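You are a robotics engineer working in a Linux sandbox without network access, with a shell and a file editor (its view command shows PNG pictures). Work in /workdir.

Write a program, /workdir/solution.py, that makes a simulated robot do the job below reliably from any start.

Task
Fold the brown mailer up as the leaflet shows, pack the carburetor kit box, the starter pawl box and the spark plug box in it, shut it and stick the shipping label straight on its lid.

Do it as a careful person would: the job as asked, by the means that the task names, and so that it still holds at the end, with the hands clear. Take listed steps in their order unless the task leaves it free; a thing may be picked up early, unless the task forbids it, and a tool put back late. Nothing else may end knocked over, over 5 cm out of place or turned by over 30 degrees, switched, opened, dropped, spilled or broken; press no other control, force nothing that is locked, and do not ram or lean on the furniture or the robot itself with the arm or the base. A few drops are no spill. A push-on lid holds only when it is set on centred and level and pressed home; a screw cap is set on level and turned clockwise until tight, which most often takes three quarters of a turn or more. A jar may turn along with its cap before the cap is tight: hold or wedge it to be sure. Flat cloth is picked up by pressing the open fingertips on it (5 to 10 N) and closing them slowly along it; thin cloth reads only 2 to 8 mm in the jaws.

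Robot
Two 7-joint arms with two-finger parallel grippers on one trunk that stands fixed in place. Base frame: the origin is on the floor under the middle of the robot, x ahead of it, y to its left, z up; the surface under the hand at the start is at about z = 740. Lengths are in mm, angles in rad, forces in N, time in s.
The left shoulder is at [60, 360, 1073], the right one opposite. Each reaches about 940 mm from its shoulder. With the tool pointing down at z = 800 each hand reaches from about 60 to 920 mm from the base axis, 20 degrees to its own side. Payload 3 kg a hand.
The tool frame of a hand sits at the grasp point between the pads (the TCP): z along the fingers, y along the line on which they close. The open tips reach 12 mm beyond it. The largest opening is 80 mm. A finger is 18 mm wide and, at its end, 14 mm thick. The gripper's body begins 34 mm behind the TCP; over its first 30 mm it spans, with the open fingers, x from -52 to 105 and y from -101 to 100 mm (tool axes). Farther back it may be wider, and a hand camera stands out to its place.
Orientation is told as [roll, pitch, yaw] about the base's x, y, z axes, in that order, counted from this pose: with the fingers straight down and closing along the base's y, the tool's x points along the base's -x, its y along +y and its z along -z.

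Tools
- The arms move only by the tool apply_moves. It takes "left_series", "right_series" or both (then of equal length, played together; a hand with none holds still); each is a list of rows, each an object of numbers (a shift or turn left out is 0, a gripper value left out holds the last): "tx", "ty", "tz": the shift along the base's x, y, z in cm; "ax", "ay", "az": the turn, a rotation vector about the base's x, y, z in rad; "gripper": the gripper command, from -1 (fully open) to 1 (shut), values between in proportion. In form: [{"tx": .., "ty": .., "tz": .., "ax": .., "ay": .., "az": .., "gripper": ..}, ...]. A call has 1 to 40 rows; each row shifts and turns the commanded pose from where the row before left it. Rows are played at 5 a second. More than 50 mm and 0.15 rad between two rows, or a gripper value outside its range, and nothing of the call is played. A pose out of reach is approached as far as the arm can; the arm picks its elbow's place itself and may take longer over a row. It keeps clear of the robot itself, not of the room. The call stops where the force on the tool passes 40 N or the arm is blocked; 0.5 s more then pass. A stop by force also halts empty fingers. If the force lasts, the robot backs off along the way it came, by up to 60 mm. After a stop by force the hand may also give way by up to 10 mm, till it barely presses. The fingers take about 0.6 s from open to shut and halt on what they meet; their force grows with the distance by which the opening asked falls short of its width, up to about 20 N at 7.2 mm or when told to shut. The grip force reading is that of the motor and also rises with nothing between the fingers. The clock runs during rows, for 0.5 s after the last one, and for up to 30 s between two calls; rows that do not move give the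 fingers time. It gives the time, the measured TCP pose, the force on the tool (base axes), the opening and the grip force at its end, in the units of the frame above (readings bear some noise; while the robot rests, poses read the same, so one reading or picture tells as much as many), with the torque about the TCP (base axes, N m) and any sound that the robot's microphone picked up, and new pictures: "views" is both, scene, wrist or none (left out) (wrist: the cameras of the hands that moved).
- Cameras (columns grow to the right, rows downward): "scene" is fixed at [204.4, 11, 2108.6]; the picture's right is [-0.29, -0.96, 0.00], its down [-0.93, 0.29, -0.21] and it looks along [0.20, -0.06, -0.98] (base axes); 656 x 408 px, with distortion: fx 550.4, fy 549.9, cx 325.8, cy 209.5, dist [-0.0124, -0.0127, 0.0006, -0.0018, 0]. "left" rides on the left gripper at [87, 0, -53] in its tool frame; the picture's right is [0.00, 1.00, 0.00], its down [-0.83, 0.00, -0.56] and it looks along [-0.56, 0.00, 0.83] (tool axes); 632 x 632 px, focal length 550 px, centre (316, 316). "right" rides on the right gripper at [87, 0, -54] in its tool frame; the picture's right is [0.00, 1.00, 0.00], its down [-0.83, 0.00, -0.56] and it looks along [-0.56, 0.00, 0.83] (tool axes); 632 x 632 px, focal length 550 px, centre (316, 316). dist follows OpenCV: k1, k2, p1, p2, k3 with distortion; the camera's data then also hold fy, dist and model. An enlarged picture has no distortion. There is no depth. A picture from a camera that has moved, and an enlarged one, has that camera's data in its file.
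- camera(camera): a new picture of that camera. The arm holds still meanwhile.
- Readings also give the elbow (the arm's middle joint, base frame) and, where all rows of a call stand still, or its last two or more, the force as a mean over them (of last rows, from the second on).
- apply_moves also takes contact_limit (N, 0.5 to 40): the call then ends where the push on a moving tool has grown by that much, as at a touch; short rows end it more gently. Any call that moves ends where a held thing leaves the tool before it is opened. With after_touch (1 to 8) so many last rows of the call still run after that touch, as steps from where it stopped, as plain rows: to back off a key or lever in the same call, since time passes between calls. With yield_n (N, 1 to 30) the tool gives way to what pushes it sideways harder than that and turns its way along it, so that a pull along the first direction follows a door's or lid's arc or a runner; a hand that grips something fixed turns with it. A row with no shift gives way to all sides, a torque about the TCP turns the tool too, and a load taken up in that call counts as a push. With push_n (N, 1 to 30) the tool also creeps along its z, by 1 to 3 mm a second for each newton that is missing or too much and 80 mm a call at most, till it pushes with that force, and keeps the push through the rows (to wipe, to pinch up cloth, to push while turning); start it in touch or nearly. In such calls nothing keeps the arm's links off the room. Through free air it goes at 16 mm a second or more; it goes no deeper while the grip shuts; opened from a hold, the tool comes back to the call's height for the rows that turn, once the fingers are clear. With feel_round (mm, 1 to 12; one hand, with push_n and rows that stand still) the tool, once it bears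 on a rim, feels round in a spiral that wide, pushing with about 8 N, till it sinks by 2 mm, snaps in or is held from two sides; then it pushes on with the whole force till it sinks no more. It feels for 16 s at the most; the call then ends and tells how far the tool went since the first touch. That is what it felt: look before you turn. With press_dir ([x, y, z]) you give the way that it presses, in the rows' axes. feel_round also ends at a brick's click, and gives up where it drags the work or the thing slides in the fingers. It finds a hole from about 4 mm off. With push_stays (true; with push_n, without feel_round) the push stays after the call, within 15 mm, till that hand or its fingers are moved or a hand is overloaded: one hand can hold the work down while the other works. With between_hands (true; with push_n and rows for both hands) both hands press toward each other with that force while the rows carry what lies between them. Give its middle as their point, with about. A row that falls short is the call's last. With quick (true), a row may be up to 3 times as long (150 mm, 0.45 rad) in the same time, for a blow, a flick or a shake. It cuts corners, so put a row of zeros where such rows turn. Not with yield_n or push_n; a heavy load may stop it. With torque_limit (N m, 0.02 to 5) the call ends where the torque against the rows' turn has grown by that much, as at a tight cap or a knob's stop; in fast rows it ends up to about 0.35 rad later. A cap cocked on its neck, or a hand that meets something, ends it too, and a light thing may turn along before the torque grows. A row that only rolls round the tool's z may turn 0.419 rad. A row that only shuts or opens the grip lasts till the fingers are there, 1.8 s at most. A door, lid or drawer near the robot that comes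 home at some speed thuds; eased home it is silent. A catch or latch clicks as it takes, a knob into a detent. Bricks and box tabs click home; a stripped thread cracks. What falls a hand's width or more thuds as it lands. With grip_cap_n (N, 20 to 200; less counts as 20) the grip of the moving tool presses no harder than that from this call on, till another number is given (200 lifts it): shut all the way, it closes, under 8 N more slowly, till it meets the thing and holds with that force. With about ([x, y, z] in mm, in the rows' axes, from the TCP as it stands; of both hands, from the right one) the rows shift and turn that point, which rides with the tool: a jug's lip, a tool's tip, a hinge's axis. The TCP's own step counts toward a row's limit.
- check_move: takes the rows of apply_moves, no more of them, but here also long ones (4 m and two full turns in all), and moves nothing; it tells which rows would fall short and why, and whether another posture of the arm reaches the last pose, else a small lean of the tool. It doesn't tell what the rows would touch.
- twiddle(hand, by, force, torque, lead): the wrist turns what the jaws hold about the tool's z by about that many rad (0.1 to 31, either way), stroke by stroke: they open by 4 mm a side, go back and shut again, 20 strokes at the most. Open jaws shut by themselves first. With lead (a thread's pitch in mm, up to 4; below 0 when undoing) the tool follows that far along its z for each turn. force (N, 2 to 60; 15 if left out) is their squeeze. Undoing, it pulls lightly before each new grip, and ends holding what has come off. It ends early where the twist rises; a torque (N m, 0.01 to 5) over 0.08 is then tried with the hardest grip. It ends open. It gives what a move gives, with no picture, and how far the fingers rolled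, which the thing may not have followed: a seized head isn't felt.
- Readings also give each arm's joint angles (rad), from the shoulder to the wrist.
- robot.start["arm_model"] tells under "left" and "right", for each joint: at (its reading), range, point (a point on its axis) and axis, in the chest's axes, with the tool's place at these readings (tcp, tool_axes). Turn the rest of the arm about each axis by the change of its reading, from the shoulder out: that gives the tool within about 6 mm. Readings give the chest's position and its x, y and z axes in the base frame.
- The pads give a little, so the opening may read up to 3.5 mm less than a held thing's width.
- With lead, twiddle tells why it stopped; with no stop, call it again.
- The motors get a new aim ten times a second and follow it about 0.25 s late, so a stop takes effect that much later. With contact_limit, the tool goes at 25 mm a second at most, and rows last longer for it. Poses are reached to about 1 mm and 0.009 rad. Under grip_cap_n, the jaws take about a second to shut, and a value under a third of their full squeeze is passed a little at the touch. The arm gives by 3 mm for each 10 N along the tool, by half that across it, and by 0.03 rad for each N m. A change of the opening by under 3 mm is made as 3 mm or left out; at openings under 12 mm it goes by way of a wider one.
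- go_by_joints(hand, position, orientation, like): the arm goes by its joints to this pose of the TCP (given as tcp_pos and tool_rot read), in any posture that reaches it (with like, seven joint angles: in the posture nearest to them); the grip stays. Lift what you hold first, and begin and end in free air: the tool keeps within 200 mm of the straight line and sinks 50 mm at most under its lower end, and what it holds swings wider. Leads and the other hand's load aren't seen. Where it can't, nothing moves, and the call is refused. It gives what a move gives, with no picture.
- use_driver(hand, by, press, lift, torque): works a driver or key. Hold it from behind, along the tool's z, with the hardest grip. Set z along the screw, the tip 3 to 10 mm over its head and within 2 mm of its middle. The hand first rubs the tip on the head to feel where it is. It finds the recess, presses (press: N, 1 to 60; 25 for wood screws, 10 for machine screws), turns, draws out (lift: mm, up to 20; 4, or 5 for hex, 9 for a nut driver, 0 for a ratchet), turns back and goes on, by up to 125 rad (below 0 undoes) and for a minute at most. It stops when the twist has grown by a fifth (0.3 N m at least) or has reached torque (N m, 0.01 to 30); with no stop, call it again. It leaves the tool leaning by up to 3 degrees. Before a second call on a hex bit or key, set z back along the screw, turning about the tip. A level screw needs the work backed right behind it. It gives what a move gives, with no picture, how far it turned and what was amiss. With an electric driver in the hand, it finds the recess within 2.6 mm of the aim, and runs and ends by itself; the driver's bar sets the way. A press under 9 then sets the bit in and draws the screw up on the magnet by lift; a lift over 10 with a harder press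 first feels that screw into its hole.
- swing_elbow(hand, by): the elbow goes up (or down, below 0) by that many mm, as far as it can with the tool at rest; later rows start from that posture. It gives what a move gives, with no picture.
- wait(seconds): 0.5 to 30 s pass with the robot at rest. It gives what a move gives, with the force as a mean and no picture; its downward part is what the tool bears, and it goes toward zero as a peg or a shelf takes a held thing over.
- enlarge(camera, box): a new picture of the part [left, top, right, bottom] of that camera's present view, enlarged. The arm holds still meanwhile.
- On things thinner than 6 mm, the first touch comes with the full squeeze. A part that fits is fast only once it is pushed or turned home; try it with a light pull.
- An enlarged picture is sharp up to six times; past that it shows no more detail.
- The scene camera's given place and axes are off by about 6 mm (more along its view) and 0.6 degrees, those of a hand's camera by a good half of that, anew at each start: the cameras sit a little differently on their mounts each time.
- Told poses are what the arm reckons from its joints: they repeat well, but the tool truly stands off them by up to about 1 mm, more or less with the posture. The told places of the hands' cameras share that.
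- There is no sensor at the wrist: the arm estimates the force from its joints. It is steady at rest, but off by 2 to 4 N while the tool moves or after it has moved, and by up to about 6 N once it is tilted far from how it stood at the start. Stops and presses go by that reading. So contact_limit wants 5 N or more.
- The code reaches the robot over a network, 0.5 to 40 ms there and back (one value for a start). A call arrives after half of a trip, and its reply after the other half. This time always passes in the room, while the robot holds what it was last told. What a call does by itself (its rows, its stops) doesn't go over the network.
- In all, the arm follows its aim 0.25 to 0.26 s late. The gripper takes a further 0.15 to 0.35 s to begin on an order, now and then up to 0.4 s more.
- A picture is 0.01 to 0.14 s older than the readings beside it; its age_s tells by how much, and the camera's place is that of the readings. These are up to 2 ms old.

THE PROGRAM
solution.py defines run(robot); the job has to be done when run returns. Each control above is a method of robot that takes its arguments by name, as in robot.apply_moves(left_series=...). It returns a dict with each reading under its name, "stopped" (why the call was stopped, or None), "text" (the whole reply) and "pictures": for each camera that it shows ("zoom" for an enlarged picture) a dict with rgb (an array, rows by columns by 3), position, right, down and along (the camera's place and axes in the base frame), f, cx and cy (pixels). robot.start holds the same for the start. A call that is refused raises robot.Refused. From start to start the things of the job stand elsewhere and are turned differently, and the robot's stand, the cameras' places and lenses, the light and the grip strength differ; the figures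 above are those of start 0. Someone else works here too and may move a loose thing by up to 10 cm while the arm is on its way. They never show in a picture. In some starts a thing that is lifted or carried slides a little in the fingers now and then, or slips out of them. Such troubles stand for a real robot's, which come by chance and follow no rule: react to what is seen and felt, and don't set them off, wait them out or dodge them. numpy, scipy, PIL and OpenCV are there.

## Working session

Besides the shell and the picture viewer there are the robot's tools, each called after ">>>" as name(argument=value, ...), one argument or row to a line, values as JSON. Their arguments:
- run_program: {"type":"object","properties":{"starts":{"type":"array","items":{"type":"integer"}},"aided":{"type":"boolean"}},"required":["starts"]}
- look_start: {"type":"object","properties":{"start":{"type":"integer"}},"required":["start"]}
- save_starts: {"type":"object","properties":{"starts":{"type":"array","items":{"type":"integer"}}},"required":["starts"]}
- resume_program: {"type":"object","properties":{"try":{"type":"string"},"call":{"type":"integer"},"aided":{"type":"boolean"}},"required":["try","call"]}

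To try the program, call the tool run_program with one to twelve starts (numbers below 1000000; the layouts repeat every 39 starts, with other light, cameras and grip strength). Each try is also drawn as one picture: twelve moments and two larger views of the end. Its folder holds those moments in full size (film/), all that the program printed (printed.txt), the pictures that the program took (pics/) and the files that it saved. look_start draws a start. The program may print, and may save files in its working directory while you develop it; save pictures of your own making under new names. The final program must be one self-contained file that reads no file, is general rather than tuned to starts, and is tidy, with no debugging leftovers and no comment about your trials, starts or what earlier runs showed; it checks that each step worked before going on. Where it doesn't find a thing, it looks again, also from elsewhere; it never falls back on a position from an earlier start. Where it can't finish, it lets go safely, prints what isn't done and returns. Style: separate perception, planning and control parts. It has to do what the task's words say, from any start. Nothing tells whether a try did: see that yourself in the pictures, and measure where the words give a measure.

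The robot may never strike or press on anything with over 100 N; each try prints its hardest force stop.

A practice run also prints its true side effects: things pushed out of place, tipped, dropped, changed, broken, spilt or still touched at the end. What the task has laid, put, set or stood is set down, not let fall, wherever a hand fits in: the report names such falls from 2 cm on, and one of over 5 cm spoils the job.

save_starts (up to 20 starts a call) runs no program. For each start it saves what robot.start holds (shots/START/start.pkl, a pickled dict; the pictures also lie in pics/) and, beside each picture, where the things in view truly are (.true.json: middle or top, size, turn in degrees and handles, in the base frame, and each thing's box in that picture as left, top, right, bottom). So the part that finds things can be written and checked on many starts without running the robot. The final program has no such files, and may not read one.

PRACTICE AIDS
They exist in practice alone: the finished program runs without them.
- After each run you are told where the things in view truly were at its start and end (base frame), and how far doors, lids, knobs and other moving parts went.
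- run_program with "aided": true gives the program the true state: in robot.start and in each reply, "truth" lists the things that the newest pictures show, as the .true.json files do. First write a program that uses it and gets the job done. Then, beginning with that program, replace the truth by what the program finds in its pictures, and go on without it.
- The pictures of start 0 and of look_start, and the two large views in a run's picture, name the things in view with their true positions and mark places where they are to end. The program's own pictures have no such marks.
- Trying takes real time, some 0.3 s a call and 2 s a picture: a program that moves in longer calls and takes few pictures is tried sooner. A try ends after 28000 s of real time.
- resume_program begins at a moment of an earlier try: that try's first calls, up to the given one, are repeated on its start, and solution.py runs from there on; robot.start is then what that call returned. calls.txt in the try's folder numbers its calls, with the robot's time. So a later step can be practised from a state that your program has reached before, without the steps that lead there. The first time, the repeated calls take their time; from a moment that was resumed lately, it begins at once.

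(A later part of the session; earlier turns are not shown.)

```bash
cd /workdir; cat src/30_planning.py
```

```text
# ======================================================================================
# Planning
# ======================================================================================

TABLE_FRAME = Frame((0, 0), -90)         # the mailer is worked on with its front toward the robot
FREE_DEPTH = 465                         # the leaflet stands behind this much of the table
MIDDLE = vec(0, 60)                      # the flat blank's centre of weight
FOOTPRINT_CELL = 4.0


def rest_pose(hand):
    return TABLE_FRAME.of(hand).pose(390, 510, 230, 90, width=80)


def viewing_pose(hand, target, turn, height=260):
    """A pose within easy reach from which the hand's camera sees the table round a point."""
    ahead = 0.67 * (height + 66) - 100
    pose = Frame(target, -90).of(hand).pose(20 + ahead * sin(turn), -ahead * cos(turn), height, turn, width=80)
    outward = np.clip(-SIDE[hand] * pose.p[1], -40, 440)
    return pose._replace(p=vec(np.clip(pose.p[0], 420 + max(outward - 200, 0) / 3, 700),
                               -SIDE[hand] * outward, pose.p[2]))


def leanest(hand, pose_at, lean):
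    """The pose for the greatest lean, up to the given one, that the arm can reach."""
    while lean > 0 and slack(hand, pose_at(lean)) < 14:
        lean = max(0, lean - 1)
    return pose_at(lean)


# ---- sliding the flat blank


def footprint_map():
    """The distance from the flat blank's outline, negative inside, on a grid round its middle."""
    mask = np.zeros((200, 200), np.uint8)
    for panel in PANELS.values():
        cv2.fillConvexPoly(mask, np.round((panel.outline - MIDDLE) / FOOTPRINT_CELL + 100).astype(np.int32), 1)
    outside, inside = (cv2.distanceTransform(image, cv2.DIST_L2, 5) for image in (1 - mask, mask))
    return (outside - inside).T * FOOTPRINT_CELL


FOOTPRINT = footprint_map()
BLANK_HULL = cv2.convexHull(np.concatenate([panel.outline for panel in PANELS.values()])
                            .astype(np.float32))[:, 0] - MIDDLE


def place_of(mailer):
    """A place of the blank is the x and y of its middle, and its yaw."""
    return vec(*mailer.frame.point(*MIDDLE)[:2], mailer.yaw)


def carried(places, points):
    """Points given from the blank's middle, in the base frame for each place."""
    c, s = cos(places[..., 2:]), sin(places[..., 2:])
    u, v = points.T
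    return places[..., :1] + c * u - s * v, places[..., 1:2] + s * u + c * v


def footprint_distance(u, v):
    return FOOTPRINT[tuple(np.clip(axis / FOOTPRINT_CELL + 100.5, 0, 199).astype(int) for axis in (u, v))]


def clearance(places, outline):
    """The gap between the flat blank at each place and a small outline on the table."""
    points = np.concatenate([np.linspace(start, end, 4, endpoint=False)
                             for start, end in zip(outline, np.roll(outline, -1, 0))])
    c, s = cos(places[..., 2:]), sin(places[..., 2:])
    x, y = points[:, 0] - places[..., :1], points[:, 1] - places[..., 1:2]
    return footprint_distance(c * x + s * y, c * y - s * x).min(-1)


def polygon_distance(x, y, outline):
    """A lower bound of the distance of points from a convex outline; negative inside."""
    gaps = []
    for start, end in zip(outline, np.roll(outline, -1, 0)):
        normal = unit((end - start)[::-1] * (1, -1))
        normal *= np.sign(normal @ (start - outline.mean(0)))
        gaps.append((x - start[0]) * normal[0] + (y - start[1]) * normal[1])
    return np.max(gaps, 0)


class WorkPlaces(NamedTuple):
    """The x of the mailer for folding the front wall, the back wall and the rest, and its y."""

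    front: float
    back: float
    rest: float
    y: float

    @property
    def swept(self):
        return np.array([place_of(Mailer.flat(x, self.y, -90)) for x in np.linspace(min(self[:3]), max(self[:3]), 6)])


def plan_work_places(edge, feeder, present_y):
    """The front wall has to overhang the table, and the right hand needs room beside the feeder."""
    back = np.clip(430, edge + 70, edge + 100)
    xs = (edge + 100, back, max(back, 400))
    room = np.mgrid[0:326:25, -110:151:20].reshape(2, -1).T - MIDDLE
    for y in np.arange(np.clip(present_y, -50, 0), 260, 10):
        places = WorkPlaces(*xs, y)
        if min(clearance(places.swept, feeder).min(),
               polygon_distance(*carried(places.swept, room), feeder).min()) > 15:
            break
    return places


def boxes_in_the_way(paths, work, boxes):
    """For each box and each path, whether the blank would run into it, there or later on."""
    return np.array([np.minimum(clearance(paths, box.outline).min(-1), clearance(work.swept, box.outline).min() - 12)
                     < 14 for box in boxes])


def plan_slide(start, work, edge, feeder, boxes):
    """Places that take the blank to the table's edge, round the feeder and round most boxes."""
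    goal = place_of(Mailer.flat(work.front, work.y, -90))
    shortest = wrap(goal[2] - start[2])
    turns = [shortest] + [shortest - 360 * np.sign(shortest)] * int(abs(shortest) > 110)
    shares = [(0, 1), (0, 0), (1, 1), (0, 0.5), (0.5, 1), (0.5, 0.5)]
    stations = [(start[:2] + goal[:2]) / 2, start[:2],
                *itertools.product(np.arange(edge + 60, edge + 320, 25), np.arange(-240, 280, 25))]
    corners = np.array([[start, (*station, start[2] + turn * early), (*station, start[2] + turn * late),
                         (*goal[:2], start[2] + turn)]
                        for turn in turns for early, late in shares for station in stations])

    def sampled(corners, counts):
        return np.concatenate([np.linspace(corners[..., leg, :], corners[..., leg + 1, :], count + 1, axis=-2)[..., 1:, :]
                               for leg, count in enumerate(counts)], -2)

    paths = sampled(corners, (8, 4 + int(max(map(abs, turns)) / 14), 8))
    reach, present = carried(paths, BLANK_HULL)[0], carried(start, BLANK_HULL)[0]
    trespass = np.max([min(16, clearance(start, feeder) - 2) - clearance(paths, feeder),
                       reach.max(-1) - max(edge + FREE_DEPTH, present.max() + 3),
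                       min(180, present.min() - 3) - reach.min(-1),
                       min(edge + 50, start[0] - 3) - paths[..., 0]], 0).max(-1)
    legs = np.linalg.norm(np.diff(corners, axis=1) * (1, 1, 2.5), axis=2)
    best = np.argmin(legs.sum(1) + 100 * np.maximum(trespass, 0) + 300 * boxes_in_the_way(paths, work, boxes).sum(0))
    return np.r_[[start], sampled(corners[best], np.ceil(legs[best] / 12).astype(int))]


def plan_stroke(path, edge, feeder):
    """Two points of the blank to press on, and for how many places of the path they serve."""
    best = (-1, -np.inf, None)
    for u, v, angle in itertools.product(range(-60, 61, 30), range(-60, 61, 30), range(0, 360, 15)):
        points = vec(u, v) + np.outer((-120, 120), (cos(angle), sin(angle)))
        skew = wrap(path[:, 2] + angle + 90)
        if abs(skew[0]) > 46 or footprint_distance(*points.T).max() > -16:
            continue
        x, y = carried(path, points)
        hand = np.array([(0, -100), (0, -50), (0, 0), (0, 50), (0, 100), (55, 0), (105, 0)])
        right = carried(np.c_[x[:, 1], y[:, 1], skew - 90], hand)
        fits = ((abs(skew) < 46) & (x.min(1) > max(edge + 18, 300)) & (x.max(1) < min(edge + 400, 790))
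                & (y[:, 0] > -130) & (y[:, 1] < 130) & (polygon_distance(*right, feeder).min(1) > 34))
        count = int(np.argmin(np.r_[fits, False]))
        merit = -np.hypot(u, v) - abs(skew[:max(count, 1)]).max()
        if (count, merit) > best[:2]:
            best = (count, merit, (points, angle))
    return best[0], best[2]


def pressing_poses(place, grasp, height):
    """Both hands on their points of the blank."""
    points, angle = grasp
    yaw = wrap(place[2] + angle, -90)
    return {hand: Frame((x, y), yaw).of(hand).pose(0, 0, height, 90)
            for hand, x, y in zip(HANDS, *carried(place, points))}


# ---- the small boxes


def plan_parking(box, others, swept, edge):
    """The nearest free spot for a box, out of the blank's way; None if there is none."""
    spots = [box._replace(x=x, y=y) for x in np.arange(edge + 70, min(edge + 390, 790), 20)
             for y in np.arange(160, 521, 20) if np.hypot(x - 60, y - 360) > 390]
    for spot in sorted(spots, key=lambda spot: np.hypot(spot.x - box.x, spot.y - box.y)):
        if (all(np.hypot(spot.x - other.x, spot.y - other.y) > 115 for other in others)
                and clearance(swept, spot.outline).min() > 45):
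            return spot
    return None


def box_grasp(hand, box, above, opening):
    """The fingers round the top of a box, `above` higher and `opening` wider than it."""
    frame = Frame((box.x, box.y), wrap(box.yaw, 80 * SIDE[hand], 180) - 90, height=box.floor)
    inward = frame.local(vec(60, -360 * SIDE[hand], box.floor))[:2]
    height, width = box.size[2] - 10, box.size[1] + opening
    pose = leanest(hand, lambda upright: frame.pose(0, 0, height, 0, unit(inward) * (20 - upright), width), 20)
    return pose + above * Z


# where the boxes go: across the mailer, lean of the hand, height of the fingertips
PACKING = {"carburetor kit box": (-40, 12, 16.5),
           "starter pawl box": (44, -12, 15.5),
           "spark plug box": (4, 0, 25.5)}


def packing_pose(frame, name, above, width):
    u, lean, height = PACKING[name]
    return frame.pose(u, 4, height + above, 0, (lean, 0), width)


# ---- the front and back walls; `end` is -1 for the front one and 1 for the back one


def behind(frame, end, distance, height, lean, up=0, width=14):
    """Fingers side by side outside a wall, their leading edge (`up` from the tips) at a place."""
    return frame.pose(32, end * distance, height, 180, (0, end * lean), width, (-9 * end, 0, TIP - up))


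def under_front_wall(frame, angle):
    """The free edge of the front wall rides on the sides of the fingers."""
    return behind(frame, -1, WALL_CREASE + 64.1 * cos(angle), 64.1 * sin(angle), 33,
                  np.interp(angle, (0, 52), (17, 9)))


def on_wall(frame, end, angle):
    """The fingertips push on the outside of a wall."""
    lean = np.interp(angle, (55, 120), (35, 44)) if end < 0 else np.interp(angle, (125, 145), (40, 38))
    off = CARD / 2 + max(0, 18 * sin(lean + angle - 180))
    return behind(frame, end, WALL_CREASE + 56 * cos(angle) + off * sin(angle),
                  CARD / 2 + 56 * sin(angle) - off * cos(angle), lean)


def wall_pinch(frame, width, roll=0, height=36):
    """The fingers round the front wall; `roll` tips the mailer about its side crease under this hand."""
    return frame.pose(SIDE_CREASE - 33 * cos(roll) + height * sin(roll), -WALL_CREASE - height * sin(5),
                      33 * sin(roll) + height * cos(roll), 90, (17 + roll, -5), width)


def scoop(frame, u, height):
    """The outer pad of the open left hand, slanted like a shovel, beside the tuck flap."""
    return frame.pose(u, 280, height, 180, (38, 0), 80, (0, 40, TIP))


def scoop_swing(frame, angle):
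    """The pad carries the tuck flap round the back crease, and gets behind it on the way."""
    radius = np.interp(angle, (10, 55, 75, 105), (211, 213, 204, 199))
    u = np.interp(angle, (55, 80), (82, 62))
    sideways = np.interp(angle, (11, 25, 60, 90), (38, 48, 48, 25))
    return leanest("left", lambda away: frame.pose(
        u, WALL_CREASE + radius * cos(angle), CARD / 2 + radius * sin(angle), 180, (sideways, away), 80,
        (-9, 40, TIP - np.interp(angle, (11, 25, 60, 90), (28, 25, 25, 12)))), np.interp(angle, (25, 60), (0, 32)))


def way_behind_lid(frame, folds):
    """Down behind the half-raised lid to the foot of the back wall."""
    wall, lid = folds["back wall"], folds["back wall"] + folds["lid"]
    hinge = vec(WALL_CREASE + WALL * cos(wall), WALL * sin(wall))
    up, out = vec(cos(lid), sin(lid)), vec(sin(lid), -cos(lid))
    foot = (30 - hinge[1] + 55 * up[0]) / up[1]
    return [leanest("left", lambda lean: behind(frame, 1, *hinge + along * up + gap * out, lean), 35)
            for along, gap in ((152, 62), (97, 60), (foot, 55))]


# ---- the ears


def on_ear(frame, end, wall, angle, gap=0):
    """A finger on the outside of an ear, for the angles of its wall and of the ear itself."""
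    up, inward = vec(0, end * cos(wall), sin(wall)), vec(0, -end * sin(wall), cos(wall))
    along, outside = cos(angle) * X + sin(angle) * inward, sin(angle) * X - cos(angle) * inward
    touch = (vec(EAR_CREASE, end * WALL_CREASE, CARD / 2) + (34 - 38 * cos(wall) * sin(angle)) * up
             + np.interp(angle, (90, 130), (41, 47)) * along + (CARD / 2 + gap) * outside)
    if end < 0:
        turn = np.interp(angle, (60, 150), (0, -18))
        half = FINGER * abs(sin(angle - turn)) + 9 * abs(cos(angle - turn))
        return frame.pose(*(touch + half * outside)[:2], 35, turn)
    lean, swing = np.interp(angle, (0, 30, 60, 100, 150), (30, 19, 11, 9, 14)), np.clip(angle, 0, 90)
    return frame.pose(*(touch - (touch[2] - 35) * np.radians(lean) * along)[:2], 35, 90 - swing,
                      lean * vec(cos(swing), -sin(swing)), 80, (np.interp(angle, (85, 100), (0, -9)), -40, TIP))


def strip_holder(frame, height):
    return frame.pose(185, 0, height, 90, (18, 0), 80)


def on_ear_top(frame, wall, above=0):
    """A fingertip on the top edge of a folded back ear, for the angle of the back wall."""
    return frame.pose(96.5, WALL_CREASE + 60.3 * cos(wall) - 33 * sin(wall) - 2,
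                      CARD / 2 + 60.3 * sin(wall) + 33 * cos(wall) + above, 0, (0, -8), 80, (0, 46.6, TIP))


# ---- the side walls


def under_strip(frame, u, height):
    return frame.pose(u, 0, height, 0, (20, 0), 36, (0, 18 + FINGER, TIP - 16))


def on_side(frame, outer, top, inner, radius, lean, width=None, sink=0):
    """The inner finger on the inner wall, `radius` from its crease, for the strip's three angles.

    Without a width, the other finger backs the outer wall.
    """
    def way(angle):
        return vec(cos(angle), sin(angle))

    slope = outer + top + inner
    crease = vec(SIDE_CREASE, CARD / 2) + 65 * way(outer) + 6.5 * way(outer + top)
    if slope < 90 - lean:
        touch, face, up = crease + 61.8 * way(slope), FINGER, 61.8 - radius
    else:
        touch, face, up = crease + radius * way(slope) + CARD / 2 * way(slope - 90), FINGER * (slope < 180 - lean), 0
    if width is None:
        width = (101.9 + touch[1] * cos(outer) - touch[0]) / cos(lean)
    return frame.pose(touch[0], 0, touch[1] - sink, 0, (lean, 0), width, (0, width / 2 + face, TIP - up))


def round_side(frame, height, width):
    """The fingers round a doubled side wall."""
    return frame.pose(100.9 - max(width, 9.3) / 2, 0, height, width=width)


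# ---- the lid


class Lid:
    """The lid's hinge, its way up from there, its inward normal and its flap's crease."""

    def __init__(self, wall, slope):
        self.wall, self.slope = wall, slope
        self.hinge = vec(0, WALL_CREASE + WALL * cos(wall), CARD / 2 + WALL * sin(wall))
        self.up, self.inward = vec(0, cos(slope), sin(slope)), vec(0, -sin(slope), cos(slope))
        self.crease = self.hinge + LID * self.up

    @classmethod
    def of(cls, mailer):
        return cls(mailer.folds["back wall"], mailer.folds["back wall"] + mailer.folds["lid"])

    def at(self, slope):
        return Lid(self.wall, slope)


def flap_pinch(frame, lid, flap, radius, width):
    """The fingers round the tuck flap, `radius` from its crease."""
    way = vec(0, cos(lid.slope + flap), sin(lid.slope + flap))
    return frame.aimed(lid.crease + radius * way + 50 * X, -way * cos(15) - X * sin(15),
                       (0, -way[2], way[1]), width)


def on_wing(frame, lid, angle, back=0):
    """A finger on the outside of a lid wing."""
    def ways(angle):
        return cos(angle) * X + sin(angle) * lid.inward, sin(angle) * X - cos(angle) * lid.inward

    (along, outside), (hand_along, hand_outside) = ways(angle), ways(np.clip(angle, 0, 90))
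    lean = np.interp(angle, (0, 90, 150), (18, 28, 52))
    fingers = -cos(lean) * lid.up - sin(lean) * hand_along
    touch = (lid.hinge + WING_CREASE * X + 72 * lid.up + np.interp(angle, (90, 130), (41, 46)) * along
             + CARD / 2 * outside)
    return frame.aimed(touch - back * fingers, fingers, -hand_outside, 30,
                       (np.interp(angle, (85, 100), (0, -9)), -15, TIP))


def rim_holder(frame, height):
    return frame.pose(95.5, -5, height, 90, (22, 0), 60, (-9, 0, TIP))


def peg(frame, lid, flap, loose=0, back=0):
    """One fingertip on the tuck flap and one on the lid, which keeps the flap folded."""
    rake = np.interp(lid.slope, (55, 90, 120, 160), (0, 18, 33, 38))
    spread = 180 - flap - rake
    way = vec(0, cos(lid.slope + flap), sin(lid.slope + flap))
    fingers = vec(0, cos(lid.slope + 180 - rake), sin(lid.slope + 180 - rake))
    width = 34 * sin(spread) + max(0, 34 * cos(spread)) * np.tan(np.radians(rake)) + 3.4 + loose
    back += max(0, -FINGER * np.tan(np.radians(90 - spread)))
    touch = lid.crease + 34 * way + CARD / 2 * vec(0, way[2], -way[1]) + 15 * X
    return frame.aimed(touch - back * fingers, fingers, (0, fingers[2], -fingers[1]), width, (0, width / 2, TIP))


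# ---- the label


def nip(frame, v, height, width, lean):
    """The right hand leaning toward the label's free end, with the tip of its lower pad at a place."""
    return frame.pose(0, v, height, 90, (0, -lean), width, (0, width / 2, TIP))
```

```bash
cd /workdir; cat src/40_control.py src/50_job.py src/90_dev.py
```

```text
# ======================================================================================
# Control
# ======================================================================================

DOWNWARD = {"press_dir": [0, 0, -1]}


class Dropped(Failed):
    """What a hand carried has left its fingers."""


class Arms:
    """Moves the hands through poses and keeps the newest readings."""

    def __init__(self, robot):
        self.robot = robot
        self.readings = dict(robot.start)
        chest = vec(*robot.start["chest position"])
        self.kinematics = {hand: Kinematics(robot.start["arm_model"][hand], hand, chest) for hand in HANDS}
        self.aim = {hand: self.pose(hand) for hand in HANDS}

    def call(self, control, **arguments):
        reply = getattr(self.robot, control)(**arguments)
        self.readings.update(reply)
        return reply

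    def pose(self, hand):
        axes = Rotation.from_euler("xyz", self.readings[f"{hand}_tool_rot"]).as_matrix() @ FINGERS_DOWN
        return Pose.from_axes(hand, self.readings[f"{hand}_tcp_pos"], axes, self.width(hand))

    def width(self, hand):
        return self.readings[f"{hand}_grip_width"]

    def force(self, hand):
        return vec(*self.readings[f"{hand}_wrist_force"])

    def joints(self, hand):
        return vec(*self.readings[f"{hand}_joint angles"])

    def wait(self, seconds):
        self.call("wait", seconds=seconds)

    def resume_from_measured(self, hand):
        self.aim[hand] = self.pose(hand).grip(self.aim[hand].width)

    def _rows(self, paths, step, turn):
        """The poses of each hand, row by row, beginning with the present ones."""
        rows = {hand: [self.aim[hand]] for hand in paths}
        for index in range(max(map(len, paths.values()))):
            legs = {hand: (rows[hand][-1], path[min(index, len(path) - 1)]) for hand, path in paths.items()}
            count = max(1, *(int(np.ceil(share - 1e-6)) for start, end in legs.values() for share in (
                np.linalg.norm(end.p - start.p) / step,
                np.linalg.norm([end.yaw - start.yaw, *(end.lean - start.lean)]) / turn)))
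            for hand, (start, end) in legs.items():
                rows[hand] += [start.toward(end, (row + 1) / count) for row in range(count)]
        return rows

    @staticmethod
    def _series(poses):
        return [dict(zip(("tx", "ty", "tz", "ax", "ay", "az", "gripper"), map(float, (
            *(end.p - start.p) / 10, *Rotation.from_matrix(end.axes @ start.axes.T).as_rotvec(),
            np.clip(1 - end.width / 40, -1, 1))))) for start, end in zip(poses, poses[1:])]

    def move(self, paths, step=40, turn=8, carrying=False, **options):
        """Play a list of poses for each given hand; returns the last reply.

        A stop raises Failed, unless it is the touch that `contact_limit` asks for.
        """
        rows = self._rows(paths, step, turn)
        while True:
            played = {hand: poses[:41] for hand, poses in rows.items()}
            reply = self.call("apply_moves", **{f"{hand}_series": self._series(poses)
                                                for hand, poses in played.items()}, **options)
            stop = reply["stopped"] or ""
            short = "out of reach" in reply["text"]
            for hand, poses in played.items():
                self.aim[hand] = poses[-1]
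                if stop or short or "push_n" in options:
                    self.resume_from_measured(hand)
            if "left the tool" in stop:
                if carrying:
                    raise Dropped(stop)
                done = int(stop.split("row ")[1].split()[0])
                return self.move({hand: poses[min(done, len(poses) - 1):] for hand, poses in rows.items()},
                                 step, turn, **options)
            if stop and "contact_limit" not in options:
                raise Failed(stop)
            if short and any(np.linalg.norm(self.aim[hand].p - played[hand][-1].p) > 12 for hand in rows):
                raise Failed("a pose is out of reach")
            rows = {hand: poses[40:] for hand, poses in rows.items()}
            if stop or any(len(poses) < 2 for poses in rows.values()):
                return reply

    def go(self, hand, *poses, **options):
        return self.move({hand: poses}, **options)

    def grip(self, hand, width, rows=4, **options):
        return self.go(hand, *[self.aim[hand].grip(width)] * rows, **options)

    def lift(self, hand, height):
        self.go(hand, self.aim[hand] + 12 * Z, self.aim[hand] + height * Z, step=30)
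        self.resume_from_measured(hand)

    def hold_down(self, hand, force, rows=12):
        """Press straight down from close above, and keep pressing while the other hand works."""
        options = dict(push_n=force, push_stays=True, **DOWNWARD)
        self.go(hand, *[self.aim[hand]] * rows, **options)
        self.go(hand, *[self.aim[hand] + self.force(hand) * vec(0.35, 0.35, 0)] * 4, **options)
        if self.force(hand)[2] < force / 2:
            raise Failed(f"the {hand} hand finds nothing to press on")

    def _by_joints(self, hand, pose, joints):
        angles = Rotation.from_matrix(pose.axes @ FINGERS_DOWN).as_euler("xyz")
        try:
            reply = self.call("go_by_joints", hand=hand, position=pose.p.tolist(),
                              orientation=angles.tolist(), like=joints.tolist())
        except self.robot.Refused:
            return False
        self.aim[hand] = pose.grip(self.aim[hand].width)
        if reply["stopped"]:
            self.resume_from_measured(hand)
            raise Failed(reply["stopped"])
        return True

    def unfold(self, hand, pose, swivel=45):
        """Go from any posture to a pose high in free air, with the elbow out."""
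        joints = self.kinematics[hand].posture(pose, swivel)
        for share in (0.5, 1.0):
            if self._by_joints(hand, pose, joints):
                break
            self.go(hand, self.aim[hand].toward(pose, share))
        else:
            self._by_joints(hand, pose, joints)

    def travel(self, hand, *path, swivel=45):
        """Go through free air along the poses, and arrive with the elbow at `swivel`."""
        if abs(path[-1].width - self.aim[hand].width) > 0.5:
            self.grip(hand, path[-1].width, 1)
        poses = [self.aim[hand]]
        for end in path:
            start = poses[-1]
            count = int(max(6, np.linalg.norm(end.p - start.p) / 15, abs(end.yaw - start.yaw) / 6))
            poses += [start.toward(end, (index + 1) / count) for index in range(count)]
        arm = self.kinematics[hand]
        for pose, joints in arm.route(self.joints(hand), poses, arm.posture(path[-1], swivel)):
            if not self._by_joints(hand, pose, joints):
                self.go(hand, pose.grip(self.aim[hand].width))


def run(robot):
    robot=Tap(robot);arms=Arms(robot);shots=[]
    def add(cam,p):
        mount=np.eye(3) if cam=='scene' else arms.pose(cam).axes
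        shots.append((cam,p,mount,robot_spheres(arms)));v=View(*shots[-1]);v.tone-=table_tone(v).astype(np.float32);return v
    def take(cam,box=None):
        r=arms.call('enlarge',camera=cam,box=box) if box else arms.call('camera',camera=cam)
        return add(cam,r['pictures']['zoom' if box else cam])
    W=Frame((0,0),-90)
    views=[add(c,robot.start['pictures'][c]) for c in('scene','left','right')]
    for h in HANDS: arms.unfold(h,W.of(h).pose(390,510,230,90,width=80))
    print(*[(arms.joints(h),round(arms.kinematics[h].swivel(arms.joints(h)))) for h in HANDS])
    views+=[take(c) for c in('scene','left','right')]
    m=find_blank(views);c=m.frame.point(0,60)
    q=views[0].project(np.concatenate(list(m.polygons().values())));H,Wd=views[0].clear.shape
    take('scene',[int(a) for a in(*np.maximum(q.min(0)-15,0),*np.minimum(q.max(0)+15,(Wd,H)))])
    for h in HANDS:
        F=Frame(c,-90).of(h);park=arms.aim[h]
        for t,u,v in((0,20,-110),(180,20,110)):
            P=F.pose(u,v,260,t,width=80);P=P._replace(p=vec(np.clip(P.p[0],420,680),-SIDE[h]*np.clip(-SIDE[h]*P.p[1],-40,200),P.p[2]))
            arms.travel(h,P);take(h)
            if t==0:take('scene')
        arms.travel(h,park)
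    print('clock',robot.clock,robot.n)
    pickle.dump((shots,robot.T),open('survey.pkl','wb'))


# ---- development shim
import pickle, base64, zlib, traceback
np.set_printoptions(precision=1, suppress=True, linewidth=220)
class Tap:
    def __init__(s, robot, n=0):
        s.r = robot; s.n = n; s.Refused = robot.Refused; s.start = robot.start; s.T = {}; s.note(robot.start); s.dry = type(robot).__name__ == 'Fake'
    def note(s, r):
        s.clock = r.get('clock', 0)
        if r.get('pictures') or s.n == 0:
            for t in r.get('truth') or []: s.T[t['name'].replace('brown mailer ', '')] = {**t, 'n': s.n}
        if r.get('stopped'): print(f'   #{s.n} STOP', r['stopped'][:110])
        for l in r.get('text', '').split('\n'):
            if l.startswith('heard') or 'out of reach' in l: print(f'   #{s.n}', l[:110])
        return r
    def __getattr__(s, name):
        def f(**kw):
            s.n += 1
            try: return s.note(getattr(s.r, name)(**kw))
            except s.Refused as e: print(f'   #{s.n} REFUSED', name, kw.get('hand'), np.array(kw.get('position', 0)), str(e)[:100]); raise
        return f
def true_mailer(T, old=None):
    m = T['brown mailer']; folds = dict(old.folds) if old else dict.fromkeys(CREASES, 0.)
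    folds.update({k: T[k]['now'] for k in CREASES if k in T})
    M = Mailer(*m['centre'][:2], m['yaw'], folds); new = [k for k in CREASES if k in T and T[k].get('n') == m.get('n')]
    def res(v):
        pl = Mailer(*v, folds).placements(); r = [v[0] - M.x, v[1] - M.y, v[2] - M.yaw]
        for k in new:
            R, t = pl[k]; a = np.array(T[k]['axis']); d = R[:, :2] @ PANELS[k].pivot + t - T[k]['pivot']; w = R[:, :2] @ PANELS[k].axis
            if PANELS[k].parent == 'base' or max(abs(f) for f in folds.values()) < 2:
                r += list(np.cross(a, w)[2:] * 100)
                mid = np.array(PANELS[k].pivot, float)
                if k.startswith(('left','right')): mid[1] = {'ont ear': -94, 'ack ear': 94, 'id wing': 184}.get(k[-7:], 0)
                r += [np.cross(R[:, :2] @ mid + t - T[k]['pivot'], w)[2]]
        return r
    return Mailer(*least_squares(res, M[:3]).x, folds)
```

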